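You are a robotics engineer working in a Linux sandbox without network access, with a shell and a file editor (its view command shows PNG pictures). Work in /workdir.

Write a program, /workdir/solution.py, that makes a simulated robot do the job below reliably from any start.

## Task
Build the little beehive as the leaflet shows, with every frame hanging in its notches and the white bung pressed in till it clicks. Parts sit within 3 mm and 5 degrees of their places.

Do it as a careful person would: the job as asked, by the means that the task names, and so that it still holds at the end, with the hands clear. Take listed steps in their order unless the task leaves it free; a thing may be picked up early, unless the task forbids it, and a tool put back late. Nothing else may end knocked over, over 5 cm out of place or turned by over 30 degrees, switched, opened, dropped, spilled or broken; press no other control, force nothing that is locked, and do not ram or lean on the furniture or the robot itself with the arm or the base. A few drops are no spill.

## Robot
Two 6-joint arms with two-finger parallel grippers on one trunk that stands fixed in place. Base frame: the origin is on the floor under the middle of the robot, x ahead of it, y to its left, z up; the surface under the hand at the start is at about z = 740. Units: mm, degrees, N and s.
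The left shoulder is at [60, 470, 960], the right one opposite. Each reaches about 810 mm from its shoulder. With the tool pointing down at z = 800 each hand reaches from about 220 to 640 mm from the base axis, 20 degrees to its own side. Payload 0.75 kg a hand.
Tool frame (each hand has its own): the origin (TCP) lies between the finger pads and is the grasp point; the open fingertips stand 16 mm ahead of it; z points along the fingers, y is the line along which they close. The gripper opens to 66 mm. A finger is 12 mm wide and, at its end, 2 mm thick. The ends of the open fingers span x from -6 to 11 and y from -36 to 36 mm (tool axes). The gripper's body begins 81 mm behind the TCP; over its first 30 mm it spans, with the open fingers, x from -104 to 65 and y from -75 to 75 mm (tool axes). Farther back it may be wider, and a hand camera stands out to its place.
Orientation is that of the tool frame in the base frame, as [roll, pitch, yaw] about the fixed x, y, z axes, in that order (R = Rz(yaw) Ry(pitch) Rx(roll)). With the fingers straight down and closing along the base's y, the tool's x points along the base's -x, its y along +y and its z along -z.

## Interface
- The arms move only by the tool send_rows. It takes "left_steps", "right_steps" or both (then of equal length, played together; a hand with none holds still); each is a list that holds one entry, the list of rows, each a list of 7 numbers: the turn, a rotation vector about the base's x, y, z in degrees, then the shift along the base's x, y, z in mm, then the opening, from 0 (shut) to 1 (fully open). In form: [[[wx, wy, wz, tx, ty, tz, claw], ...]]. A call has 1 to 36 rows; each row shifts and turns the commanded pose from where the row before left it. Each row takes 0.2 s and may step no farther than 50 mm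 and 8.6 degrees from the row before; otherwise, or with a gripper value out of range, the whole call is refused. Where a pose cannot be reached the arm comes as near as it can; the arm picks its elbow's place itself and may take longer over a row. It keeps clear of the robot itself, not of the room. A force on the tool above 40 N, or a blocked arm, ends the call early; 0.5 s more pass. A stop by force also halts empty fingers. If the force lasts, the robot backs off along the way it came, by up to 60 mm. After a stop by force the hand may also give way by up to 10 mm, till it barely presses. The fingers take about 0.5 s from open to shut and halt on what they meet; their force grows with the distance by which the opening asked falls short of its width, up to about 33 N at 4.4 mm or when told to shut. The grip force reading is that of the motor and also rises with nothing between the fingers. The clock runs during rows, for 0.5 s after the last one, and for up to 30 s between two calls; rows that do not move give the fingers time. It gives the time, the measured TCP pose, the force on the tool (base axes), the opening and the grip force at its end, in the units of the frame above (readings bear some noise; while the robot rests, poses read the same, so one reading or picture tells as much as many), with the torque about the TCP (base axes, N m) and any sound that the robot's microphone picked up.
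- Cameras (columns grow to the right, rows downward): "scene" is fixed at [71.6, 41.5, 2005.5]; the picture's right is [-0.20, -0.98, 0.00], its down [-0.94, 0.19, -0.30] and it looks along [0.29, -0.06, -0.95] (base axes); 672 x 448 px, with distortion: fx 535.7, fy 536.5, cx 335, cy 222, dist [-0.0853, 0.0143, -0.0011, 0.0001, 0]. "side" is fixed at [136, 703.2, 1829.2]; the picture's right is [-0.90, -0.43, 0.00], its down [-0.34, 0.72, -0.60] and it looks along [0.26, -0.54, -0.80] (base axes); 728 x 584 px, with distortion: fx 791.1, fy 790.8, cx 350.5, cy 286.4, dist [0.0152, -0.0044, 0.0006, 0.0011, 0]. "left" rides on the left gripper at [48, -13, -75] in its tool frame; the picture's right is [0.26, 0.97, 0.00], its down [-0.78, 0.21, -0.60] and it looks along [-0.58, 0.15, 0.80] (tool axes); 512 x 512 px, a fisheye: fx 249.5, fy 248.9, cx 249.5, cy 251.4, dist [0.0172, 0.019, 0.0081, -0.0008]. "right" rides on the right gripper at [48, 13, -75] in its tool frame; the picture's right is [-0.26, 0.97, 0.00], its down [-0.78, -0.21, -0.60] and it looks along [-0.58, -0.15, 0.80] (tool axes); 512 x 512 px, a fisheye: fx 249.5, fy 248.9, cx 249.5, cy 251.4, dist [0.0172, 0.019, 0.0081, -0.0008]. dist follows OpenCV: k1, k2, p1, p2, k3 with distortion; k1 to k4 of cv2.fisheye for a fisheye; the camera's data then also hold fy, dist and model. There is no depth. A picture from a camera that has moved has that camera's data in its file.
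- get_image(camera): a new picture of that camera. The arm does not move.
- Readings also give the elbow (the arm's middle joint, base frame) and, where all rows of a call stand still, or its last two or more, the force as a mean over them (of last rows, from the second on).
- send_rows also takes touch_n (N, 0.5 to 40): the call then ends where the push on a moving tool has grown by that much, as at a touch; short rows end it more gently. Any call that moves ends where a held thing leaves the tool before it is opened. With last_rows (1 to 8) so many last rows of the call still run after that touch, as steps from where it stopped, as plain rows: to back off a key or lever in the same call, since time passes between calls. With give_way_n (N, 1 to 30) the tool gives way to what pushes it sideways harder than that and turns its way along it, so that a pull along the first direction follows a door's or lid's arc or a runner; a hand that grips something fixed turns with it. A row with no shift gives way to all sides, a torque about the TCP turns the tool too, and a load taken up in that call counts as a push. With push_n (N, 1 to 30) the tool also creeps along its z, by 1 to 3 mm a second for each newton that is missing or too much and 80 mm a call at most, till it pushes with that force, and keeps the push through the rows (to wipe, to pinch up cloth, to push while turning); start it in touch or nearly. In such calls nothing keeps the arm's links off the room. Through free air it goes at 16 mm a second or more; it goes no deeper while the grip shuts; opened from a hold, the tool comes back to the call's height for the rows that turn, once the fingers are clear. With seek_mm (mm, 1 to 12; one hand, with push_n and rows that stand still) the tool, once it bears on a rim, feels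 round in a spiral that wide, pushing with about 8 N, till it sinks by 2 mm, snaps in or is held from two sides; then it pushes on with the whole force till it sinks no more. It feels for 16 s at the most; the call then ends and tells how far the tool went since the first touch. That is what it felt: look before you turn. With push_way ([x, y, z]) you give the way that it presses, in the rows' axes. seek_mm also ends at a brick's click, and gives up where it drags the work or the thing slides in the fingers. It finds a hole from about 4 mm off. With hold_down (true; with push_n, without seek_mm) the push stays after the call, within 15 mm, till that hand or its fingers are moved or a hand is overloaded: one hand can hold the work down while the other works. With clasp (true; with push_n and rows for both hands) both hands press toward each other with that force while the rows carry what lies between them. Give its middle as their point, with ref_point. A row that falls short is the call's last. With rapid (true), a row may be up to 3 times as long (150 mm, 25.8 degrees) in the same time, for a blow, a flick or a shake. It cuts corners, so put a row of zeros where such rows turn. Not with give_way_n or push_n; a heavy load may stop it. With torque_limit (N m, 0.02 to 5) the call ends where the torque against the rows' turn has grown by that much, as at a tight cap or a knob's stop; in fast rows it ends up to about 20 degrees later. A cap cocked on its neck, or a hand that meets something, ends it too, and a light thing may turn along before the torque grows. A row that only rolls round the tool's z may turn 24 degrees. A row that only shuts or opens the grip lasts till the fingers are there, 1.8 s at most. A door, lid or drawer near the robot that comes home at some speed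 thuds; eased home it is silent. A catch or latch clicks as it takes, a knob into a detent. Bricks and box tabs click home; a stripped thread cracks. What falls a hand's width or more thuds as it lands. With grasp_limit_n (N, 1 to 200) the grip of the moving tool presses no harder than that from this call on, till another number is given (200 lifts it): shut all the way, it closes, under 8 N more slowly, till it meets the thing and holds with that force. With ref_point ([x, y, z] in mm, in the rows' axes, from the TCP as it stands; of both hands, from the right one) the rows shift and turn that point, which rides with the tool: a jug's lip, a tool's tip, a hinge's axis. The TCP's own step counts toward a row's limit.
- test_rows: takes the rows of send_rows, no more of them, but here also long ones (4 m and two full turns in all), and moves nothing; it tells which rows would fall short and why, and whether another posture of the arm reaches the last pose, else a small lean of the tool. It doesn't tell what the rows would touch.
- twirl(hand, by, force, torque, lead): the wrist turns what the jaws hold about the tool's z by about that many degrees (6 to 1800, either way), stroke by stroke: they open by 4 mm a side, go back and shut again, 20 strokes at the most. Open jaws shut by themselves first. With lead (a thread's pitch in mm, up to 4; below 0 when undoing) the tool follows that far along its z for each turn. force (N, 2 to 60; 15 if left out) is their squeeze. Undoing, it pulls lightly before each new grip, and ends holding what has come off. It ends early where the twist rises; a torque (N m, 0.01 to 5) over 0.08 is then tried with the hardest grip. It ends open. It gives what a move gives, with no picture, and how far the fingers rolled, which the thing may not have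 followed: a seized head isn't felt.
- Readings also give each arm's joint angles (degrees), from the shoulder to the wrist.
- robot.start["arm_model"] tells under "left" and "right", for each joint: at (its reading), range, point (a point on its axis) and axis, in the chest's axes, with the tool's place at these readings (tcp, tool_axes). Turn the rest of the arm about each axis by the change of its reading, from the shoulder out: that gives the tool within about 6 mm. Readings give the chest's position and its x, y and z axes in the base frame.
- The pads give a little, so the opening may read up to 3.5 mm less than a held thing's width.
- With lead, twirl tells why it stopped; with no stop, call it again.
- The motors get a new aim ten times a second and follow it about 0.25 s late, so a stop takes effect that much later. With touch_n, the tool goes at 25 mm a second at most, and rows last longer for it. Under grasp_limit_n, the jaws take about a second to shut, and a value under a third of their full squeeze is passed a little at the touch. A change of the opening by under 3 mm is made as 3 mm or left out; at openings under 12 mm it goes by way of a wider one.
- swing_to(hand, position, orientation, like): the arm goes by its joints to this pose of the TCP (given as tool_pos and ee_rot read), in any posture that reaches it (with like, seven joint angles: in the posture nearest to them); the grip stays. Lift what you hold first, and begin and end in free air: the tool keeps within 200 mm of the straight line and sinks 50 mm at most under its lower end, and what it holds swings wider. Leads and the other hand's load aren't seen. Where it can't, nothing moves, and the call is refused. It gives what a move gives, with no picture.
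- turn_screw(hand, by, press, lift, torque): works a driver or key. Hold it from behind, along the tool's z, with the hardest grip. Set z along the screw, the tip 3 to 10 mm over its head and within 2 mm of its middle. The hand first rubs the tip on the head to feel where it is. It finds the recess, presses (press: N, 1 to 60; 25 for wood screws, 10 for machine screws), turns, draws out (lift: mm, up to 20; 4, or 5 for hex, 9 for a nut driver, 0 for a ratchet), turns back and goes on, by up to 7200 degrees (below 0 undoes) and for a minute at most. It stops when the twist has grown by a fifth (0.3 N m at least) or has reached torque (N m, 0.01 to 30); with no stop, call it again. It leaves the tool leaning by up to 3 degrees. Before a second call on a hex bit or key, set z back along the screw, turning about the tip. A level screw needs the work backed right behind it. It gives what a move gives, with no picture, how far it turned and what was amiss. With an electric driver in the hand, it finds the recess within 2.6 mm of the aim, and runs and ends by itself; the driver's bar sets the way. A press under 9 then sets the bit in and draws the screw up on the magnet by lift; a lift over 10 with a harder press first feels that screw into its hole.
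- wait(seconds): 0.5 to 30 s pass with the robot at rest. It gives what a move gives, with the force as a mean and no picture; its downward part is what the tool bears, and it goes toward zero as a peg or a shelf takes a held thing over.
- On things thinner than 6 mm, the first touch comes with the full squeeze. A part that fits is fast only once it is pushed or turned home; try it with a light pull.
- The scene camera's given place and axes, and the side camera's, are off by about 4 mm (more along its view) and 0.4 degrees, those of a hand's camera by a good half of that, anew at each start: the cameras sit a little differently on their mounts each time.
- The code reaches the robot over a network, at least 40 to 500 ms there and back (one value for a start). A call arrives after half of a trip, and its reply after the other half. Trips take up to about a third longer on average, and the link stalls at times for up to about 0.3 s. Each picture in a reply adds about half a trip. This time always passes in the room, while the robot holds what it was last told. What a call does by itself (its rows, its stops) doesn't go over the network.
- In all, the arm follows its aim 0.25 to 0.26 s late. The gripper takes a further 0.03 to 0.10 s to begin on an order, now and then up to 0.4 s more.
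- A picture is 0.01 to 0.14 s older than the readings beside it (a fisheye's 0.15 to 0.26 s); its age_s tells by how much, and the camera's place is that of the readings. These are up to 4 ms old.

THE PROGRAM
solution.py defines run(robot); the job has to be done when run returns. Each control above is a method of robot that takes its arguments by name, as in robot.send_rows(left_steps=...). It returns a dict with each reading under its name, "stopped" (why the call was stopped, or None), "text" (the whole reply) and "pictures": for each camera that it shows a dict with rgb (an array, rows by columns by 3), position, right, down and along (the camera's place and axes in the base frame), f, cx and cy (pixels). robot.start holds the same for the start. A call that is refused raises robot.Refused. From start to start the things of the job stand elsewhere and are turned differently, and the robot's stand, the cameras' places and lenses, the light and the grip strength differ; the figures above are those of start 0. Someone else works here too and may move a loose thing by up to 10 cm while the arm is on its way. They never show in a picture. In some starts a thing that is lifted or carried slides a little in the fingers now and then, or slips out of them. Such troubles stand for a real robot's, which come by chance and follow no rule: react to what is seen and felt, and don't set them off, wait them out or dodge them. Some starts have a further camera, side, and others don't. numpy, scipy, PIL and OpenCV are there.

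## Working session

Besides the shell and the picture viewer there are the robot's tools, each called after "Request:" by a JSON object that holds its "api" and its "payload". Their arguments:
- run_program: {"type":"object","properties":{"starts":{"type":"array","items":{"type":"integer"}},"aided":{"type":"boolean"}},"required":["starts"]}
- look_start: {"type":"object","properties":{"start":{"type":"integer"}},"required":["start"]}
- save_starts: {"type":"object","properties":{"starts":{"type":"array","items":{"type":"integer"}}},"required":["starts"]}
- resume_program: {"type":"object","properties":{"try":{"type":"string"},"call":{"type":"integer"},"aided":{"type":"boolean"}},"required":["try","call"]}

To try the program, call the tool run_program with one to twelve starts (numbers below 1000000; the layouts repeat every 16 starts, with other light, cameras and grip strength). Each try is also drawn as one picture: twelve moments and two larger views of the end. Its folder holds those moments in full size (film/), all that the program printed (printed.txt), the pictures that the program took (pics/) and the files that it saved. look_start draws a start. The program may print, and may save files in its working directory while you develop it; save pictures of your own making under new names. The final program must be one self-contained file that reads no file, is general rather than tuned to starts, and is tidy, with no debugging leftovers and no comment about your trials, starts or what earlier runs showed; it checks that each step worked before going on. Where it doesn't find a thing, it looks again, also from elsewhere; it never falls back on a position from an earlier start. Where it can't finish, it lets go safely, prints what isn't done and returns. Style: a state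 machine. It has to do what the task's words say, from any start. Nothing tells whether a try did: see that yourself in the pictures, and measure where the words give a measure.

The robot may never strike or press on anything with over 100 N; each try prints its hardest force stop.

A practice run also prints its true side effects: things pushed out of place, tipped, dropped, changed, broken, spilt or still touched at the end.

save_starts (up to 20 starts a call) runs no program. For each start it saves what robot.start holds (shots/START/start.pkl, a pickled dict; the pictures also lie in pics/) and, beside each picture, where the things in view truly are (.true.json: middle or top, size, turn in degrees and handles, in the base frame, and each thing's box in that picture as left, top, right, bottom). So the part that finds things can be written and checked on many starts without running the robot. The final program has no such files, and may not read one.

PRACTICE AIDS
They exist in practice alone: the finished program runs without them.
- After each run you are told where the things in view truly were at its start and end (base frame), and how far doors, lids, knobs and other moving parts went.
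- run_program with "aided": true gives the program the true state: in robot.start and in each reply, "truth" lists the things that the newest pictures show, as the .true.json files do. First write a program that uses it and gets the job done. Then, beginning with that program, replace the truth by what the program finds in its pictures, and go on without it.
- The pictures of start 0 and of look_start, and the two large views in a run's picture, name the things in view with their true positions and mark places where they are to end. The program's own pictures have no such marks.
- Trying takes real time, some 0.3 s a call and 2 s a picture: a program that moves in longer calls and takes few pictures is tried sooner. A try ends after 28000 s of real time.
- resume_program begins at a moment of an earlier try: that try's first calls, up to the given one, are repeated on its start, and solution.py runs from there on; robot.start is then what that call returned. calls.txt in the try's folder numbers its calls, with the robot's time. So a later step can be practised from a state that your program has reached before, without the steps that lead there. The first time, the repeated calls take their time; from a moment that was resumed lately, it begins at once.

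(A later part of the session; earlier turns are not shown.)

```bash
cd /workdir; ls; wc -l solution.py src/*.py; cmp solution.py /tmp/solution_042.py && echo same; ls dev; ls runs 2>/dev/null | tail
```

```text
__pycache__
dev
pics
runs
shots
solution.py
src
start0
  2386 solution.py
    88 src/a_base.py
   194 src/b_kit.py
   161 src/c_belief.py
   314 src/d_sight.py
   137 src/e_find.py
   273 src/f_arm.py
   168 src/g_grips.py
   165 src/h_plan.py
   320 src/i_bench.py
   163 src/j_hands.py
   414 src/k_job.py
  4783 total
same
a.png
b.png
b1.py
b2.py
ba.pkl
bg.py
bi.py
bu.py
build.sh
bw.py
c1.py
chaos.py
chaos2.py
ck.py
co.npy
co.py
co2.py
cq.py
d1.py
d2.py
d3.py
d4.py
e1.py
e2.py
e3.py
e4.py
e5.py
e6.py
ed.py
f1.py
f2.py
fin.py
fit0.py
fr.py
fr2.py
fr3.py
g1.py
g2.py
g3.py
geo0.py
gl
hull.npy
jl
k1.py
k2.py
kin.py
l1.py
lat.py
lat2.py
lg
lk
log.txt
m0.png
m1.png
m2.py
mk.py
mod0.py
mont.py
mot0.py
mv.py
of.py
of2.py
of3.py
ov.py
p1.py
p2.py
params.json
pl.py
plot.py
probe.py
q1.py
q2.py
r1.py
r10.py
r2.py
r3.py
r4.py
r5.py
r6.py
r7.py
r8.py
r9.py
rc.py
rec.py
resume.txt
rp.py
rs
rt.py
rw.py
sh.py
sim.py
sl.py
slice.py
sm.py
sn.py
sol.py
st.py
st2.py
t.py
t1.py
t2.py
t3.py
t4.py
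t5.py
t6.py
tab.py
tail.py
tr.py
v.py
w1.py
w2.py
w3.py
w4.py
w5.py
w6.py
z.py
zoom.py
041_start240
041_start246
042_start256
042_start257
042_start258
042_start259
042_start260
042_start261
042_start262
042_start263
```

```bash
cd /workdir; cat src/k_job.py
```

```text
# ---------------------------------------------------------------------------------------------------- the job

class Job(Hands):
    """The state machine. Each state is a method that returns the next one."""
    PATIENCE = 12

    def __init__(self, robot):
        super().__init__(robot)
        self.fitted, self.failures, self.setbacks = {}, collections.Counter(), 0
        self.resume, self.carries, self.presses = self.survey, 0, 0
        self.routes = self.part = self.way = self.seat = self.base = self.home = self.eyes = None

    def run(self):
        state = self.survey
        while state:
            dev_state(self, state)  # DEV
            try:
                state = state()
            except (Setback, self.robot.Refused) as trouble:
                print('Setback:', trouble)
                dev_trouble(self, trouble)  # DEV
                self.setbacks += self.PATIENCE // 2 if isinstance(trouble, Lost) else 1
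                state = self.recover if self.setbacks < 2 * self.PATIENCE else None
        missing = [seat.kind for seat in LEAFLET if seat not in self.fitted]
        print('Not fitted: ' + ', '.join(missing) if missing else 'The hive is built.')

    # ------------------------------------------------------------------------------------------------ deciding

    def survey(self):
        """Finds everything from above."""
        for arm in self.arms:
            if not arm.camera.checked:
                picture = Picture(self.robot.start['pictures'][arm.side], arm.camera)
                arm.camera.checked = Sighting(picture, [arm.tool]).match_fingers(self.rng)
            arm.swing(arm.parked)
        for name in self.fixed_cameras:
            picture = self.picture(name)
            if name == 'scene':
                self.table = table_outline(picture)
            self.find(picture, [root for root in self.roots() if not root.found])
        return self.calibrate

    def calibrate(self):
        """Learns from near views how far the arms are from their readings, and confirms each thing."""
        unsure = [root for root in self.roots() if root.kind != 'leaflet']
        for arm in self.arms:
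            marks, views = [root for root in self.roots() if root.found and root.kind not in ('leaflet', 'bung')], 0
            marks.sort(key=lambda root: (root is not self.hive) * apart(root.pose, arm.shoulder.pose)[0])
            for mark in marks:
                if views < 2:
                    self.inspect(arm, mark)
                    views += arm.calibrated
                    unsure = [root for root in unsure if not views or root.shown < 60 or self.agreement(root) < 0.65]
            if not arm.calibrated:
                raise Lost(f"the {arm.side} hand's camera doesn't recognise the kit")
            self.review()
        for root in sorted(unsure, key=lambda root: (not root.found, root.pose[1, 3])):
            if root.shown < 60 or self.agreement(root) < 0.65:
                self.locate(root)
        return self.choose

    def review(self):
        """Finds again whatever is no longer where it was."""
        if self.doubtful:
            self.park_both()
        picture = self.picture('scene')
        for root in self.roots():
            root.loosen(0.5 * ON_TABLE)
        self.match(picture)
        dev_match(self, picture)  # DEV
        gone = [root for root in self.roots()
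                if root in self.doubtful or root.shown and self.agreement(root) < 0.3 and root.kind != 'leaflet']
        if gone:
            self.doubtful += [root for root in self.find(picture, gone, SHIFTED) if root not in self.doubtful]
        while self.doubtful and all(arm.calibrated for arm in self.arms):
            self.locate(self.doubtful[-1])
            self.doubtful.pop()

    def steps_ahead(self):
        """The open seats in the leaflet's order, each with the handiest part that is left for it."""
        steps, taken = [], []
        for seat in LEAFLET[len(self.fitted):]:
            parts = [body for body in self.bodies
                     if body.kind == seat.kind and body not in (*self.fitted.values(), *taken)]
            taken.append(min(parts, key=lambda part: (part.root is not self.hive, part.local[1, 3], -part.local[0, 3])
                             if part.kind == 'side wall' else (part.root is not self.hive, -part.local[0, 3])))
            steps.append(Step(self.arms, seat, taken[-1], self.obstacles(self.hive, *taken), self.failures))
        return steps

    def table_map(self, *without):
        return TableMap(placed(self.besides(*without)), self.table)

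    def choose(self):
        """Plans where the hive must stand for each part, and picks what to do first."""
        self.resume = self.choose
        if len(self.fitted) == len(LEAFLET) or self.setbacks >= self.PATIENCE:
            return self.finish
        self.review()
        steps, stand = self.steps_ahead(), stand_of(self.hive.pose)
        self.part = steps[0].part
        if steps[0].too_far:
            return self.draw_near
        total, self.routes = HiveRoutes(self.table_map(self.hive), stand).plan(steps)
        small = [root for root in self.roots() if root.kind in ('feeder', 'bung')]
        if small and total > 6:
            cheaper, routes = HiveRoutes(self.table_map(self.hive, *small), stand).plan(steps)
            if cheaper + 5 < total:
                self.routes = routes
                for self.part in small:
                    room = TableMap(placed([self.part]), WHOLE_AREA).room(routes[0], HiveRoutes.HALF)
                    if len(routes[0]) > 1 and room.min() < 6:
                        return self.set_aside
        dev_plan(self, total, steps)  # DEV
        if len(self.routes[0]) > 1:
            return self.slide_hive
        self.part, self.seat, self.base = steps[0].part, steps[0].seat, self.hive
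        self.way = steps[0].best(self.hive.pose)[1]
        if self.way is None:
            raise Lost(f'no hand can bring the {self.part.kind} to its place')
        return self.take

    # ------------------------------------------------------------------------------------------------ making room

    def slide_hive(self):
        self.setbacks += 0.5
        route = self.routes[0]
        route[1:-1] = (route[:-2] + 2 * route[1:-1] + route[2:]) / 4
        self.slide(self.hive, grips_of('floor'), np.array([hive_at(stand) for stand in route]))
        return self.choose

    def draw_near(self):
        """Hooks a part that is too far away to be lifted, and draws it toward the arm."""
        part = self.part
        if part.parent:
            raise Lost(f'no hand reaches the {part.kind}')
        self.setbacks += 0.5
        toward = unit((self.nearest_arm(part.pose[:3, 3]).shoulder.pose - part.pose)[:2, 3])
        path = np.array([at(*distance * toward) @ part.pose for distance in range(0, 111, 10)])
        stands = np.c_[path[:, :2, 3], np.full(len(path), yaw_of(part.pose))]
        room = self.table_map(part).room(stands, part.shape.bounds[1, :2])
        self.slide(part, hooks_of(part.kind), path[:max(np.r_[room < min(room[0], 8), True].argmax(), 3)])
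        return self.choose

    def set_aside(self):
        """Picks a handy spot, off all the hive's routes, for a small part that is in their way."""
        part, obstacles = self.part, self.obstacles(self.part)
        swept = [(self.hive.shape, hive_at(stand)) for stand in np.vstack(self.routes)]
        spots = np.array(list(itertools.product(range(230, 760, 15), range(-600, 500, 15), range(0, 360, 30))), float)
        room = TableMap(placed(self.besides(part)) + swept, self.table).room(spots, part.shape.bounds[1, :2])
        roomiest = np.argsort(self.rng.random(len(room)) * 5 - np.minimum(room, 45))[:1500]
        places, room = np.array([at(x, y, TABLE_Z, yaw) for x, y, yaw in spots[roomiest]]), room[roomiest]
        options = []
        for arm in self.arms:
            efforts = {grip: effort(arm.posture(places @ grip.tool)) for grip in grips_of(part.kind)}
            unhandy = 2 * np.minimum(list(efforts.values()), 2).mean(0) + (30 / np.clip(room, 1, 60)) ** 2
            for grip, (cost, _) in picks_of(arm, part, obstacles).items():
                costs = grip.cost + cost + self.failures[arm, grip] + efforts[grip] + unhandy
                options += [Way(arm, grip, 0, places[i], 0, costs[i]) for i in np.argsort(costs)[:30] if costs[i] < 30]
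        for self.way in sorted(options, key=lambda way: way.cost):
            if self.way.grip.room(self.way.place, obstacles, 16) > 5:
                self.seat, self.base = Seat(part.kind, self.way.place, [0], [in_air(20, 3)]), None
                return self.take
        raise Lost(f'there is no room to set the {part.kind} aside')

    # ------------------------------------------------------------------------------------------------ fitting a part

    def take(self):
        arm, grip, part = self.way.arm, self.way.grip, self.part
        self.failures[arm, grip] += 1
        self.reach_for(arm, part, grip, self.way.lean)
        self.shut_on(arm, part, grip)
        if part.parent is not self.hive:
            self.home = part.parent, flat(part.local, part.local[2, 3])
        part.root.loosen(ON_TABLE)
        skew = inverse(arm.tool.pose @ PAD) @ part.pose @ turned(x=self.way.lean) @ grip.tool @ PAD
        squared = pose(skew[:3, 3] * (1, 0, 1), turn_of(skew) * (0, 1, 0))
        part.put(arm.tool, PAD @ squared @ inverse(grip.tool @ PAD), (0.05,) * 6)
        part.loosen((0, 0.3, 0, 0.5, 0, 0.5), grip.tool @ PAD)
        arm.load, arm.clicks, self.resume, self.carries, self.presses = part, 0, self.carry, 0, 0
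        self.watch([arm], part, 2)
        arm.guide(part.local, part.pose @ at(z=22))
        return self.carry

    def holds(self):
        return self.way.arm.width > max(self.way.grip.width - 5, 0.5)

    def swivel(self):
        return turn_of(self.part.local @ self.way.grip.tool)[1]

    def is_badly_held(self):
        """Whether a part for the hive has slid or swivelled so far in the fingers that it must be taken anew."""
        if self.base is not self.hive:
            return False
        grip = Grip(inverse(self.part.local), self.way.grip.width)
        return (grip.room(self.aim(*self.stations()[-1]), self.obstacles(self.part), 0) < -4
                or abs(self.swivel()) > 10 and self.setbacks < self.PATIENCE / 2)

    def is_push_fit(self):
        return self.part.kind == 'bung' and self.base is self.hive

    def base_pose(self):
        """The pose of what the seat belongs to, shifted by the play of the parts that guide into it."""
        guides = [(part.local @ inverse(seat.poses[0]), seat)
                  for seat, part in self.fitted.items() if seat.kind == self.seat.guide]
        if not guides:
            return self.base.pose if self.base else np.eye(4)
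        spots = np.array([self.seat.poses[0][:3, 3] + (0, seat.poses[0][1, 3], 0) for _, seat in guides])
        shifts = np.array([apply(T, spot) for (T, _), spot in zip(guides, spots)]) - spots
        yaw = -np.degrees(shifts[:, 0] @ spots[:, 1] / (spots[:, 1] @ spots[:, 1] + 1e-9))
        return self.base.pose @ at(*(spots + shifts).mean(0)[:2], 0, yaw) @ at(*-spots.mean(0)[:2])

    def stations(self):
        """The way down for the part as it now lies in the hand, as far as the gripper has room."""
        arm, part, seat = self.way.arm, self.part, self.seat
        grip, base = Grip(inverse(part.local), self.way.grip.width), self.base_pose()
        slides = np.linspace(self.way.slide, max(seat.most_slide, self.way.slide), 5)
        roomy = (z for z in slides if grip.room(base @ at(z=z) @ self.way.place, self.obstacles(part), 4) > 0)
        slide = 4.5 if self.is_push_fit() else next(roomy, slides[-1])
        return min((seat.stations(self.way.place, slide, side) for side in (1, -1)),
                   key=lambda stations: max(strain(arm.posture(base @ T @ grip.tool)) for _, T in stations))

    def drooping(self, T, free):
        """A pose for the held part, with the swivel that it has in the fingers; in free air it is no lower for that."""
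        pad, corners = inverse(self.part.local) @ PAD, self.part.shape.corners
        swivelled = T @ pad @ turned(y=self.swivel()) @ inverse(pad)
        return at(z=free * (apply(T, corners)[:, 2].min() - apply(swivelled, corners)[:, 2].min())) @ swivelled

    def aim(self, station, T):
        """The part's pose at a station. It may droop over the table or the rack, which right it as it comes down."""
        T = self.base_pose() @ T
        return self.drooping(T, station.free) if self.base in (None, self.body('rack')) else T

    def carry(self):
        """Brings the part over its place, and the other hand's camera beside it."""
        arm, part = self.way.arm, self.part
        if not self.holds():
            raise Setback(f'the {part.kind} has slipped out')
        self.carries += 1
        self.watch([arm], part, 2)
        if self.carries > 2 and self.base is self.hive or self.carries > 1 and self.is_badly_held():
            return self.put_back
        tools = [self.aim(station, T) @ inverse(part.local) for station, T in self.stations()]
        self.travel(arm, arm.within_reach(at(z=10) @ tools[0]))
        height, nearest = WATCHING.get(part.kind, (POST_TOP, 150)) if self.base is self.hive else (50, 180)
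        spot = np.r_[(self.base_pose() @ self.way.place)[:2, 3], TABLE_Z + height]
        side = -self.hive.pose[:2, 0] if part.kind == 'gate' else (self.carries > 1) * self.rng.normal(size=2)
        self.eyes = self.post_watcher(arm, spot, tools, side, nearest)
        arm.tool.loosen(2 * arm.WOBBLE)
        self.hive.loosen(ON_TABLE)
        saved = self.belief.save()
        self.watch(self.eyes, part, 3, thorough=self.carries > 1)
        if self.base and self.base.shown > 50 and not self.sees(self.base):
            self.belief.restore(saved)
            for name in (self.eyes[0].side, *self.fixed_cameras):
                if self.find(self.picture(name), [self.base], SHIFTED):
                    break
            raise Setback(f'the {self.base.kind} is not where it was')
        return self.insert

    def insert(self):
        """Lowers the part from station to station; where it snags, it is lifted and lowered anew."""
        arm, part = self.way.arm, self.part
        for attempt in range(4):
            if self.is_badly_held():
                raise Setback(f'the {part.kind} has shifted too far in the fingers')
            nudge = at(*self.rng.uniform(-0.7, 0.7, 2) * min(self.carries, 2) * (attempt + self.carries > 2))
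            if all(self.steer(self.eyes, lambda: self.aim(station, nudge @ T), station)
                   for station, T in self.stations()):
                if self.is_push_fit():
                    arm.push(part.local, self.base_pose() @ self.way.place)
                return self.release
        raise Setback(f'the {part.kind} does not go in')

    def put_back(self):
        """Heads for where the part came from, or for a like place that is free, so that it can be taken anew.
        Where the hand reaches none, the part is tried again as it is held."""
        arm, part, (base, home), rack = self.way.arm, self.part, self.home, self.body('rack')
        slots = [T for kind, T in STANDS[base.kind] if kind == part.kind
                 and all(apart(other.local, T)[0] > 20 for other in self.group(base))] if base else []
        self.carries = 0
        for lean, slot in itertools.product((0, -6, 6) if base is rack else (0,), [home, *slots]):
            place = slot @ turned(x=lean)
            T = base.pose @ place if base else place
            T = self.drooping(T, False) if base in (None, rack) else T
            if strain(arm.posture(T @ inverse(part.local))) < 1.1:
                depth = base.shape.bounds[1, 2] - apply(slot, part.shape.bounds[0])[2] if base else 0
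                approach = [in_air(depth + 16, 2), in_air(depth + 5, 0.8), Station(depth + 4, 2.5)]
                self.seat, self.base = Seat(part.kind, place, [0], approach), base
                self.way = self.way._replace(place=place, slide=1)
                break
        return self.carry

    def release(self):
        self.way.arm.load, self.resume = None, self.check
        self.part.hand_to(self.base)
        place = inverse(self.base.pose) @ self.base_pose() @ self.way.place if self.base else self.way.place
        try:
            self.let_go(self.way.arm)
        finally:
            self.part.put(self.base, place, play_of(self.part) if self.base else 2 * ON_TABLE)
        return self.check

    def press(self):
        """Presses the bung home and flat with the shut fingertips."""
        arm, bung = self.way.arm, self.part
        self.presses += 1
        self.post(arm, arm.within_reach(at(z=HOVER) @ self.hive.pose @ self.way.place @ self.way.grip.tool))
        self.look([arm])
        top = pose(apply(bung.pose, (0, 0, bung.shape.bounds[1, 2])))
        tips = inverse(arm.tool.pose) @ pose(apply(arm.tool.pose, FINGERTIP + (4, 0, 0)))
        arm.open_to(0)
        arm.guide(tips, at(z=12) @ top)
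        arm.guide(tips, at(z=3) @ top)
        arm.push(tips, at(z=-2) @ top, least=23)
        arm.relax()
        arm.rise(45)
        bung.loosen((1, 1, 3, 2, 2, 0))
        return self.check

    def doubt_about(self, part):
        """Where else a part may be that has left the hand: caught too high in the hive, or farther along its stand."""
        if part.parent is None:
            return Doubt(part, 6 * ON_TABLE)
        if part.parent is self.hive:
            return Doubt(part, 2.5 * play_of(part), [at(z=z) for z in (8, 18, 28, 38)])
        others = placed([body for body in self.besides(part) if body.parent is part.parent])
        shifts = [at(x) for x in sorted(range(-72, 73, 12), key=abs)]
        free = [T for T in shifts if clearance(apply(part.pose @ T, skin(part.kind)), others) > -1]
        return Doubt(part, 4 * IN_STAND, free, enough=SURE_MATCH)

    def check(self):
        """Looks whether the part sits in its place now that the hand has left it."""
        part = self.part
        self.hive.loosen(ON_TABLE)
        self.way.arm.open_to(FULL_OPENING)
        best = 0
        if self.base in (self.hive, None):
            self.look(self.eyes, Doubt(self.hive, 4 * ON_TABLE), self.doubt_about(part))
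            best = part.match
        for eye in self.arms:
            if best < GOOD_MATCH:
                self.inspect(eye, part, -part.pose[:2, 1] if part.kind == 'gate' else (0, 0), [self.doubt_about(part)])
                best = max(best, part.match)
        if best < (POOR_MATCH + GOOD_MATCH) / 2:
            return self.seek
        distance, angle = apart(part.local, self.way.place)
        dev_check(self, part)  # DEV
        if self.is_push_fit() and distance < 8 and self.presses < (1 if self.way.arm.clicks else 3):
            return self.press
        self.resume = self.choose
        if self.base is self.hive:
            clicked_in = self.is_push_fit() and self.way.arm.clicks
            could_be_truer = abs((part.local - self.way.place)[1, 3]) > 1.9 and self.setbacks < 2 and not clicked_in
            if distance > (5 if clicked_in else 2.6) or angle > (7 if clicked_in else 4) or could_be_truer:
                raise Setback(f'the {part.kind} sits {distance:.1f} mm and {angle:.1f} degrees off')
            self.fitted[self.seat], self.setbacks = part, 0
            self.failures.clear()
        return self.choose

    # ------------------------------------------------------------------------------------------------ setbacks and end

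    def recover(self):
        """Gets the hands into free air, and goes on from there."""
        for arm in self.arms:
            if arm.load:
                arm.open_to(0)
                if not self.holds():
                    arm.load.hand_to(None)
                    arm.load, self.resume = None, self.follow_fall
            if arm.load:
                arm.rise(max(TABLE_Z + 160 - apply(arm.load.pose, arm.load.shape.corners)[:, 2].min(), 5))
            elif not self.is_parked(arm):
                self.let_go(arm)
            if not arm.command_known:
                arm.swing(arm.joints.reading)
            arm.joints.loosen(ARM_DRIFT / 2)
        return self.resume if self.setbacks < self.PATIENCE else self.finish

    def follow_fall(self):
        """A part that left the hand right over its seat is looked for there, and any other first in its stand."""
        base, place = self.home
        if self.base and norm((self.base.pose @ self.way.place - self.part.pose)[:2, 3]) < 20:
            base, place = self.base, self.way.place
        if not base:
            return self.seek
        self.part.put(base, place, play_of(self.part))
        self.base, self.way = base, self.way._replace(place=place)
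        self.eyes, self.resume = [self.way.arm], self.check
        return self.check

    def seek(self):
        """Searches the table for a part that has got away."""
        self.resume = self.seek
        self.part.put(None, flat(self.part.pose, TABLE_Z), 5 * ON_TABLE)
        self.locate(self.part)
        return self.choose

    def finish(self):
        """Sets down whatever is still held, and takes the hands clear."""
        for arm in self.arms:
            if arm.load:
                hand, obstacles = apply(arm.tool.pose, hand_skin(round(arm.width))), self.obstacles(arm.tool)
                points = np.vstack([apply(arm.load.pose, skin(arm.load.kind)), hand])
                arm.rise(next(z for z in itertools.count(0, -2) if clearance(points + (0, 0, z), obstacles) < 2))
                arm.load.hand_to(None)
                self.let_go(arm)
        self.park_both()
        return None


def run(robot):
    Job(robot).run()
```

```bash
cd /workdir; cat src/i_bench.py src/j_hands.py
```

```text
# ---------------------------------------------------------------------------------------------------- the workbench

# Things that stand on the table, the plainest to see first, with the parts that they hold at the outset.
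STANDS = {
    'leaflet': [], 'roof': [],
    'rack': [('side wall', at(0, 0, 8)), ('side wall', at(0, 52, 8)), ('end wall', at(68, -52, 8)),
             ('entrance wall', at(-68, -52, 8))],
    'cradle': [('frame', at(x, 0, 110.3)) for x in (44, 0, -44, -88)] + [('excluder', at(88, 0, 110.3))],
    'crown board': [], 'feeder': [], 'floor': [], 'block': [('gate', at(-27.5, 0, 4))], 'bung': [],
}
ON_TABLE = np.array([1, 1, 0.03, 0.02, 0.02, 0.7])
IN_STAND = np.array([0.7, 0.7, 0.3, 1.0, 0.5, 0.4])
ABOVE_ALL = POST_TOP + 14      # a hand at this height clears things even where it doesn't know of them
ARM_DRIFT = np.array([0.3, 0.3, 0.4, 0.7, 0.7, 0.7])

# A frame may have moved by about this spread, round and along these axes, from where it was or from some guesses;
# they are tried till the pictures agree well enough.
Doubt = collections.namedtuple('Doubt', 'frame spread guesses axes enough', defaults=((), np.eye(4), GOOD_MATCH))

# How far from where it was, and how much turned, a thing is searched for, and what a find must be worth.
Search = collections.namedtuple('Search', 'distance turn least')
ANYWHERE, ROUND_ABOUT, SHIFTED = Search(np.inf, 180, 1.8), Search(150, 180, 1.8), Search(140, 60, 2.6)


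def rest_pose(body):
    return at(z=TABLE_Z + 2) @ turned(y=-60) if body.kind == 'leaflet' else at(z=TABLE_Z, yaw=yaw_of(body.pose))


class Bench:
    """The robot, what it believes about the table, and its ways of looking and of getting about."""

    def __init__(self, robot):
        self.robot, self.belief, self.rng = robot, Belief(), np.random.default_rng(0)
        trunk = Frame(self.belief, None, np.eye(4), (11, 7, 1, 0.01, 0.01, 0.3))
        self.arms = [Arm(robot, trunk, side) for side in SHOULDER]
        self.fixed_cameras = [name for name in ('scene', 'side') if name in robot.start['pictures']]
        self.cameras = {arm.side: arm.camera for arm in self.arms}
        for name in self.fixed_cameras:
            given = Picture.given_pose(robot.start['pictures'][name])
            self.cameras[name] = Camera(self.belief, None, given, (4, 4, 7, 0.35, 0.35, 0.35))
        self.bodies = []
        for kind, parts in STANDS.items():
            stand = Body(self.belief, kind)
            self.bodies += [stand] + [Body(self.belief, part, stand, T, IN_STAND) for part, T in parts]
        self.hive = self.body('floor')
        self.table = table_outline(Picture(robot.start['pictures']['scene'], self.cameras['scene']))
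        self.doubtful, self.hole_votes = [], 0

    def body(self, kind):
        return next(body for body in self.bodies if body.kind == kind)

    def other(self, arm):
        return self.arms[arm is self.arms[0]]

    def nearest_arm(self, spot):
        return min(self.arms, key=lambda arm: norm(arm.shoulder.pose[:3, 3] - spot))

    def roots(self):
        return [body for body in self.bodies if body.parent is None]

    def group(self, root):
        return [body for body in self.bodies if body.rides_on(root)]

    def besides(self, *roots):
        return [body for body in self.bodies if body.found and not any(map(body.rides_on, roots))]

    def obstacles(self, *roots):
        return placed(self.besides(*roots)) + [(shape_of(kind), np.eye(4)) for kind in ('table', 'trunk')]

    # ------------------------------------------------------------------------------------------------ looking

    def picture(self, name):
        shot = self.robot.get_image(camera=name)['pictures'][name]
        for arm in self.arms:
            if arm.side == name:
                arm.read(Picture.given_pose(shot) @ inverse(CAMERA_MOUNT[name]))
        dev_snap(self, 'm')  # DEV
        return self.mask_hands(Picture(shot, self.cameras[name]))

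    def mask_hands(self, picture):
        for arm in self.arms:
            if arm.camera is picture.camera:
                picture.reveal_beside(apply(inverse(arm.camera.pose), self.other(arm).spine()), 90)
                for side, cuts in itertools.product((-1, 1), zip(FINGER_CUTS[1:], FINGER_CUTS[2:])):
                    corners = [(x, side * (arm.width / 2 + y), z)
                               for z, *spans in cuts for x in spans[:2] for y in spans[2:]]
                    picture.hide(apply(inverse(arm.camera.local), corners))
        return picture

    def match(self, *pictures):
        """Matches pictures one after the other; each body keeps its tally over all of them."""
        bodies, tallies = self.besides(), []
        standing = self.besides(self.body('leaflet'), *(arm.tool for arm in self.arms))
        for picture in pictures:
            Sighting(picture, bodies).match_bodies(self.rng)
            self.orient_crown(picture)
            picture.camera.shown, picture.camera.match = shown(standing), agreement(standing)
            tallies.append([(body.shown, body.match) for body in bodies])
        for body, (counts, matches) in zip(bodies, np.transpose(tallies, (1, 2, 0))):
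            body.shown, body.match = counts.sum(), counts @ matches / max(counts.sum(), 1)

    def orient_crown(self, picture):
        """The crown board's ends look alike but for the hole, so each picture votes on where that is."""
        crown, eye = self.body('crown board'), inverse(picture.camera.pose)
        if crown.parent or crown.match < GOOD_MATCH:
            return
        patch = np.array(list(itertools.product(np.arange(-14, 15, 2) + HOLE_X, range(-14, 15, 2), [5.8])))
        points = apply(eye @ crown.pose, np.vstack([patch, patch * (-1, 1, 1)]))
        depths = cast(unit(points), placed(self.besides(crown), eye))[0]
        if picture.shows(points).all() and (depths > norm(points, axis=1)).all():
            pixels = np.float32(picture.project(points).reshape(2, -1, 2))
            logs = cv2.remap(picture.logs, pixels, None, cv2.INTER_LINEAR)
            with_hole, without = norm(tones(logs).std(1) * (1, 3, 3), axis=1)
            self.hole_votes += np.log(with_hole / without) * picture.focal[0] / norm(points[0])
            if self.hole_votes < 0:
                crown.put(None, crown.local @ turned(z=180), 4 * ON_TABLE)
            self.hole_votes = 0.8 * abs(self.hole_votes)

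    def look(self, eyes, *doubts):
        """Matches new pictures of some hands' cameras. Where they don't agree, the doubts are tried one by one."""
        pictures = [self.picture(arm.side) for arm in eyes]
        for arm, picture in zip(eyes, pictures):
            if not arm.camera.checked and arm.width > FULL_OPENING - 0.5:
                arm.camera.checked = Sighting(picture, [arm.tool]).match_fingers(self.rng)
        before = self.belief.save()
        self.match(*pictures)
        tests = [(doubt, self.group(doubt.frame)) for doubt in doubts]
        drifts = [(Doubt(arm.joints, ARM_DRIFT, [np.eye(4)] * 3), [arm.camera])
                  for arm in eyes if arm.camera.match < GOOD_MATCH]
        for doubt, judged in sorted(drifts + tests, key=lambda test: test[0].frame.parent is not None):
            before = self.rematch(pictures, before, doubt, judged)
        for arm in eyes:
            arm.calibrated |= arm.camera.match > GOOD_MATCH and arm.camera.shown > 150
            if not arm.calibrated:
                self.belief.restore(before)
        dev_match(self, *pictures)  # DEV
        return pictures[-1]

    def rematch(self, pictures, before, doubt, judged):
        """Matches pictures anew from each guess till the judged things agree. Gives the belief that led to the best."""
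        best = agreement(judged), before, self.belief.save()
        for number, guess in enumerate([np.eye(4), *doubt.guesses]):
            if best[0] > doubt.enough + 0.15 * (number == 0) or shown(judged) < 20:
                break
            self.belief.restore(before)
            doubt.frame.local = doubt.frame.local @ doubt.axes @ guess @ inverse(doubt.axes)
            doubt.frame.loosen(doubt.spread, doubt.axes)
            start = self.belief.save()
            self.match(*(pictures if number % 2 else pictures[::-1]))
            luck = (1 + 2 * bool(number)) / max(shown(judged), 1)
            if agreement(judged) - luck > max(best[0] + 0.06, GOOD_MATCH - 0.05):
                best = agreement(judged), start, self.belief.save()
            self.belief.restore(best[2])
        return best[1]

    def agreement(self, root):
        return agreement(self.group(root))

    def sees(self, root):
        return any(agreement(bodies) > GOOD_MATCH + 2 / max(shown(bodies), 1) for bodies in ([root], self.group(root)))

    def find(self, picture, roots, search=ANYWHERE):
        """Searches a picture for things that stand on the table, and gives those that it found."""
        finder, found = Finder(picture, self.table, self.rng), []
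        finder.leave_out(self.besides(*roots))
        for root in roots:
            rest, group, saved, trials = rest_pose(root), self.group(root), self.belief.save(), []
            turn = 30 if root.kind == 'leaflet' else search.turn        # a leaflet faces its reader
            results = finder.find(placed(group, rest @ inverse(root.pose)), root.pose[:2, 3], search.distance, turn)
            results = dev_find(root, results)  # DEV
            for score, shift in results:
                root.put(None, shift @ rest, 4 * ON_TABLE)
                root.loosen(np.r_[np.ptp(root.shape.bounds, axis=0)[:2] / 25, 0, 0, 0, 0])
                Sighting(picture, group).match_bodies(self.rng)
                trials.append((score + 3 * self.agreement(root), root.local))
                self.belief.restore(saved)
            worth, place = max(trials, key=lambda trial: trial[0], default=(0, None))
            if worth > search.least:
                root.put(None, place, 4 * ON_TABLE)
                finder.leave_out(group)
                found.append(root)
                for body in group:
                    body.found = True
        self.match(picture)
        dev_match(self, picture)  # DEV
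        return found

    def locate(self, root):
        """Looks for a thing from ever more places, till a hand's camera has confirmed it."""
        def confirmed(side=(0, 0)):
            picture = self.inspect(self.nearest_arm(root.pose[:3, 3]), root, side)
            return self.sees(root) or self.find(picture, [root], ROUND_ABOUT) and self.sees(root)

        if root.found and confirmed():
            return
        for name in self.fixed_cameras:
            self.park_both()
            if self.find(self.picture(name), [root]) and (confirmed(unit(self.rng.normal(size=2))) or confirmed()):
                return
        for y, x in itertools.product((0, 250, -250, -500), (380, 600)):
            arm = self.nearest_arm((x, y, TABLE_Z))
            self.post(arm, self.view_of(arm, np.array([x, y, TABLE_Z + 100]), root))
            if self.find(self.look([arm]), [root]) and confirmed():
                return
        raise Lost(f'the {root.kind} is nowhere to be seen')

    def confirm(self, arm, body, least=GOOD_MATCH - 0.05):
        """Makes sure, from where the hand is, that a thing is still in its place."""
        saved, before, root = self.belief.save(), body.pose, body.root
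        doubts = [Doubt(root, 5 * ON_TABLE)]
        root.loosen(2 * ON_TABLE)
        if body is not root:
            body.loosen(0.5 * IN_STAND)
            doubts.append(Doubt(body, 4 * IN_STAND, [turned(x=-7.5), turned(x=7.5), at(-12), at(12)]))
        self.look([arm], *doubts)
        if max(self.agreement(root), body.match) < least or root.shown > 50 and root.match < least - 0.1:
            self.belief.restore(saved)
            self.doubtful.append(root)
            raise Setback(f'the {body.kind} is not where it was')
        distance, angle = apart(before, body.pose)
        if distance > 12 or angle > 6 and body.kind != 'bung':
            raise Setback(f'the {body.kind} has moved')

    def view_of(self, arm, spot, root, keep_from=(), side=(0, 0), nearest=150, lowest=ABOVE_ALL):
        """A tool pose from which the arm's camera sees a spot on a thing, if it can from a side (a level direction)."""
        toward = spot[:2] - arm.shoulder.pose[:2, 3]
        bearing = np.degrees(np.arctan2(toward[1], toward[0]))
        views = []
        for swing, tilt, distance in itertools.product(range(-75, 76, 15), (15, 30, 42, 54), range(nearest, 450, 30)):
            T = at(yaw=bearing + swing) @ turned(y=180 - tilt)
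            T[:3, 3] = spot - apply(T, CAMERA_MOUNT[arm.side][:3, 3] + distance * unit(np.array([-0.2, 0, 1])))
            askew = unit(T[:2, 2]) @ side
            views.append((distance / 100 + abs(tilt - 45) / 40 + askew + 0.5 * effort(arm.posture(T)), T))
        hands = [(shape_of('hand'), T) for T in (self.other(arm).tool.pose, *keep_from)]
        things, screens = self.obstacles(arm.tool), placed(self.besides(root, *(each.tool for each in self.arms)))
        sights, best = spot + np.array(list(itertools.product((-30, 0, 30), (-30, 0, 30), [0]))), (np.inf, None)
        for cost, T in sorted(views, key=lambda view: view[0]):
            if cost >= best[0]:
                break
            points, eye = apply(T, hand_skin(FULL_OPENING)), apply(T, CAMERA_MOUNT[arm.side][:3, 3])
            if points[:, 2].min() < TABLE_Z + lowest:
                continue
            depth = cast(unit(sights - eye), [(shape, pose(-eye) @ S) for shape, S in screens])[0]
            cost += 4 * np.mean(depth < norm(sights - eye, axis=1))
            if (cost < best[0] and clearance(points, things, 40) >= 40 and clearance(points, hands, 55) >= 55
                    and (not self.other(arm).load or self.route(arm, T) is not None)):
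                best = cost, T
        if best[1] is None:
            raise Setback(f'the {arm.side} hand finds no place to look from')
        return best[1]

    # ------------------------------------------------------------------------------------------------ getting about

    def route(self, arm, goal, margin=22):
        """Postures that lift the hand and its load, cross over everything and come down on the goal; else None."""
        start, points = arm.tool.pose, hand_skin(round(max(arm.opening, arm.width)))
        if arm.load:
            points = np.vstack([points, apply(arm.load.local, skin(arm.load.kind, 20))])
        other = self.other(arm).tool
        things = placed(self.besides(arm.tool, other))
        hand = [(shape_of('hand'), other.pose)] + placed(self.group(other))
        berth = clearance(apply(start, points), hand, margin + 18) - 5
        inward = unit((arm.shoulder.pose - start)[:2, 3])
        for retreat, height in itertools.product((0, 90), (ABOVE_ALL, 165, 205, 250, 135, 30)):
            A, B = (arm.within_reach(at(z=max(0, TABLE_Z + height - apply(T, points)[:, 2].min())) @ T)
                    for T in (start, goal))
            back = at(*retreat * inward) @ A
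            for crossing in arm.crossings(back, B):
                up, down = arm.line(A, spacing=35), arm.line(goal, start=B, spacing=30)
                path = np.vstack([up, arm.line(back, start=A, spacing=35)[:-1], crossing[1:], down])
                path[:, 4] = np.minimum(path[:, 4], max(122, arm.joints.reading[4], path[-1, 4]))     # the load may tip
                if strain(path).max() < max(1.15, strain(path[0]) + 0.1) and abs(np.diff(path, axis=0)).max() < 25:
                    swept = np.array([apply(arm.pose_at(q), points) for q in path])
                    if (all(clearance(moment, things, margin) >= margin for moment in swept[len(up) - 1:-len(down)])
                            and all(clearance(moment, hand, berth) >= berth for moment in swept)):
                        return path
        return None

    def go(self, arm, goal, margins=(22, 10)):
        """Takes the roomiest route to a goal. False if none is free."""
        for margin in margins:
            path = self.route(arm, goal, margin)
            if path is not None:
                arm.follow(path)
                return True
        return False

    def travel(self, arm, goal):
        """Goes to a goal, and parks the other hand first if that is in the way."""
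        if not self.go(arm, goal, [22]):
            if not self.other(arm).load:
                self.park(self.other(arm))
            if not self.go(arm, goal):
                raise Setback(f'the {arm.side} hand finds no free way')

    def is_parked(self, arm):
        return abs(arm.joints.reading - arm.parked).max() < 6

    def park(self, arm):
        """Parks a hand, and the other one first if that is empty and in the way."""
        def parks(each):
            return self.is_parked(each) or self.go(each, each.pose_at(each.parked))

        if not (parks(arm) or not self.other(arm).load and parks(self.other(arm)) and parks(arm)):
            raise Setback(f'the {arm.side} hand finds no free way out')

    def park_both(self):
        for arm in self.arms:
            self.park(arm)

    def post(self, arm, goal):
        arm.opening = FULL_OPENING
        self.travel(arm, goal)

    def inspect(self, arm, body, side=(0, 0), doubts=()):
        corners = np.vstack([apply(part.pose, part.shape.corners) for part in self.group(body)])
        self.post(arm, self.view_of(arm, (corners.min(0) + corners.max(0)) / 2, body.root, side=side))
        return self.look([arm], *doubts)


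# ---------------------------------------------------------------------------------------------------- handling

IN_HAND = np.array([0.8, 0.02, 0.8, 0.04, 1.6, 0.04])     # a held thing slides along the pads and swivels on them
RATTLE = (0.4, 0.4, 0, 0, 0, 0.2)
SLID = np.array([3, 3, 0, 0, 0, 3.5])


def play_of(part):
    """How far from its seat a part may settle when it is let go; what hangs, hangs plumb."""
    hangs = part.kind in ('frame', 'excluder')
    return np.array([1, 1.8 if hangs or part.kind == 'feeder' else 1, 2, 1, 0.25 if hangs else 1, 1])


def misfit(part, goal):
    """How far, at most, a part's corners lie beside and above where they would be at the goal."""
    rim = part.shape.corners * (1, 1, 0) * (part.kind != 'bung')
    miss = apply(part.pose, rim) - apply(goal, rim)
    return norm(miss[:, :2], axis=1).max(), miss[:, 2].max()


class Hands(Bench):
    """Taking, sliding, steering and letting go of things."""

    def widest_gap(self, grip, T, gaps, obstacles):
        return max(gaps, key=lambda gap: min(grip.room(T, obstacles, gap), 3) + gap / 20)

    def reach_for(self, arm, body, grip, lean=0):
        """Puts the open fingers round a thing."""
        def goal(height):
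            return arm.within_reach(at(z=height) @ body.pose @ turned(x=lean) @ grip.tool)

        tips = inverse(grip.tool) @ pose(apply(grip.tool, FINGERTIP))
        if body is self.hive or apart(self.other(arm).tool.pose, goal(0))[0] < 330:
            self.park(self.other(arm))
        self.post(arm, goal(HOVER))
        self.confirm(arm, body)
        if not lean:
            gap = self.widest_gap(grip, body.pose, (8, 12, 18, 24), self.obstacles())
            arm.opening = min(grip.width + gap, FULL_OPENING)
        for height in (38, 0):
            arm.guide(tips, goal(height) @ tips)
        self.confirm(arm, body, POOR_MATCH)
        if apart(arm.tool.pose @ tips, goal(0) @ tips)[0] > 1.2:
            arm.guide(tips, goal(0) @ tips)
        if apart(arm.tool.pose @ tips, goal(0) @ tips)[0] > (7 if body.root.kind == 'rack' else 4.5):
            raise Setback(f'the fingers did not get round the {body.kind}')

    def shut_on(self, arm, body, grip):
        arm.relax()
        arm.open_to(0)
        if not max(grip.width - 4.5, 0.5) < arm.width < grip.width + 3:
            self.doubtful.append(body.root)
            raise Setback(f'the fingers missed the {body.kind}')

    def let_go(self, arm):
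        """Opens as far as there is room, and rises clear."""
        arm.relax()
        here = Grip(arm.tool.pose, arm.width + 1)
        arm.open_to(here.width + self.widest_gap(here, np.eye(4), (4, 7, 10, 16), self.obstacles()))
        arm.load = None
        arm.rise(45)

    def slide(self, body, grips, path):
        """Slides a thing over the table along as much of a path as one grip allows."""
        others, options = self.obstacles(body), []
        for arm, grip in itertools.product(self.arms, grips):
            costs = effort(arm.posture(path @ grip.tool))
            count = np.r_[costs, np.inf].argmax()
            if count > 1:
                options.append((grip.cost + costs[:count].max() + self.failures[arm, grip], count, arm, grip))
        best = np.inf, 0, None, None
        for cost, count, arm, grip in sorted(options, key=lambda option: option[0]):
            if cost < best[0] and min(grip.room(body.pose, self.obstacles(), 10),
                                      grip.room(at(z=HOVER) @ body.pose, others, FULL_OPENING) - 5) > 0.8:
                count = next((i for i in range(count) if grip.room(path[i], others, 16) < 6), count)
                cost += (count < len(path)) * 3 * len(path) / max(count - 1, 1e-9)
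                best = min(best, (cost, count, arm, grip), key=lambda option: option[0])
        _, count, arm, grip = best
        if count < 2:
            raise Setback(f'no hand can slide the {body.kind}')
        self.failures[arm, grip] += 1
        self.reach_for(arm, body, grip)
        if grip.shut:
            self.shut_on(arm, body, grip)
        else:
            arm.open_to(grip.width + 5)
        pivot, lag = at(*(grip.tool @ PAD)[:3, 3]), np.eye(4)
        doubt = Doubt(body, SLID, [turned(z=angle) for angle in (-7, 7, -14, 14)], pivot)
        stretches, urge = np.array_split(path[1:count], (count + 3) // 5), np.zeros(6)
        for stretch in stretches + [path[count - 1:count]] * 2:
            postures = arm.line(*(stretch @ lag @ grip.tool), spacing=12)
            body.hand_to(arm.tool)
            try:
                arm.follow(postures, urge)
            finally:
                body.put(None, flat(body.pose, TABLE_Z), 2 * ON_TABLE)
                body.loosen(SLID, pivot)
            self.look([arm], doubt)
            skew = inverse(body.pose @ pivot) @ arm.tool.pose @ inverse(grip.tool) @ pivot
            twist, slip = yaw_of(skew), norm(skew[:2, 3])
            lag, urge = pivot @ turned(z=twist) @ inverse(pivot), 0.9 * (urge + postures[-1] - arm.joints.reading)
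            distance, angle = apart(body.pose, path[count - 1])
            dev_slide(self, arm, body, grip, stretch[-1])  # DEV
            if distance < 6 and angle < 3:
                self.failures[arm, grip] -= 1
                break
            working_loose = abs(twist) > 20 or grip.shut and (slip > 10 or arm.width > grip.width + 3)
            if working_loose or norm(arm.force) > 28 or self.agreement(body) < GOOD_MATCH - 0.1:
                break
        self.let_go(arm)
        body.loosen(SLID, pivot)
        for part in self.group(body):
            part.loosen(RATTLE)
        arm.open_to(FULL_OPENING)
        self.look([arm], doubt)
        if not self.sees(body):
            self.doubtful.append(body)

    def post_watcher(self, arm, spot, tools, side, nearest):
        """Brings the free hand to where its camera sees a spot, clear of the working hand's poses, if it can."""
        watcher = self.other(arm)
        try:
            self.post(watcher, self.view_of(watcher, spot, self.hive, tools, side, nearest, lowest=0))
            return [watcher, arm]
        except Setback:
            if not watcher.command_known:
                raise
            self.park(watcher)
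            return [arm]

    def watch(self, eyes, part, slip=1, thorough=False):
        """Looks where a held part is now; if thorough, also far along its handle.
        False if the pictures should show it and don't."""
        pad, down = inverse(part.local) @ PAD, -part.parent.pose[2, :3] * (1, 0, 1)
        spread = IN_HAND * (1, 1, 1, 1, 0.15 if part.kind == 'bung' else 1, 1)      # the bung gives no leverage
        swivels = [turned(y=angle) for angle in (0, -13, 13, -26, 26)]
        doubt = Doubt(part, 4 * spread, [swivels[0], pose(8 * down), pose(16 * down), *swivels[1:]], pad)
        if thorough:
            length, along = np.ptp(part.shape.bounds, axis=0)[:2].max(), np.cross(down, (0, 1, 0))
            shifts = [pose(shift * along) for shift in (-12, 12, -24, 24, -36, 36) if abs(shift) < length / 4]
            doubt = doubt._replace(guesses=doubt.guesses + [A @ B for B in swivels for A in shifts], enough=SURE_MATCH)
        part.loosen(slip * spread, pad)
        self.look(eyes, Doubt(self.hive, 4 * ON_TABLE), doubt)
        return part.match > POOR_MATCH or part.shown < 25

    def steer(self, eyes, goal, station):
        """Brings a held part to a pose (a function of the belief) by sight. False if it snags on the way."""
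        arm = eyes[-1]
        part, grasp, high = arm.load, arm.load.local, 0
        for _ in range(4):
            arm.guide(part.local, goal(), station.free, insist=high > 2, within=0.6 * station.within)
            self.hive.loosen((0.3 if station.free else 0.6) * ON_TABLE)
            if not self.watch(eyes, part, 0.5 if station.free else 1):
                return False
            aside, high = misfit(part, goal())
            dev_steer(self, arm, goal())  # DEV
            if aside < station.within and high < 2 + min(station.spare, 5):
                return True
            if high > 3 and (misfit(part, arm.tool.pose @ grasp)[1] > 2.5 or arm.force[2] > 12):
                break
        return aside < station.within + 1 and high < 3 + station.spare
```

```bash
cd /workdir; ls runs/042_start260 runs/042_start260/film | head -40; cat runs/042_start260/printed.txt; ls runs/042_start260/pics | wc -l
```

```text
runs/042_start260:
calls.txt
film
film.png
pics
printed.txt
solution.py

runs/042_start260/film:
00_0s.png
01_47s.png
02_137s.png
03_203s.png
04_301s.png
05_455s.png
06_635s.png
07_765s.png
08_877s.png
09_1018s.png
10_1252s.png
11_1369s.png
Setback: the left arm stopped: stopped in row 11 (left hand): the held thing left the tool; the commanded pose is now the measured one
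Setback: the fingers missed the frame
Setback: the fingers missed the frame
Setback: the fingers missed the frame
Setback: the fingers missed the frame
Setback: the fingers missed the frame
Setback: the fingers missed the frame
Setback: the fingers missed the frame
Setback: the fingers missed the frame
Setback: the fingers missed the frame
Setback: the fingers missed the frame
Setback: the fingers missed the frame
Setback: the fingers missed the frame
Not fitted: frame, frame, frame, crown board, bung, roof
584
```

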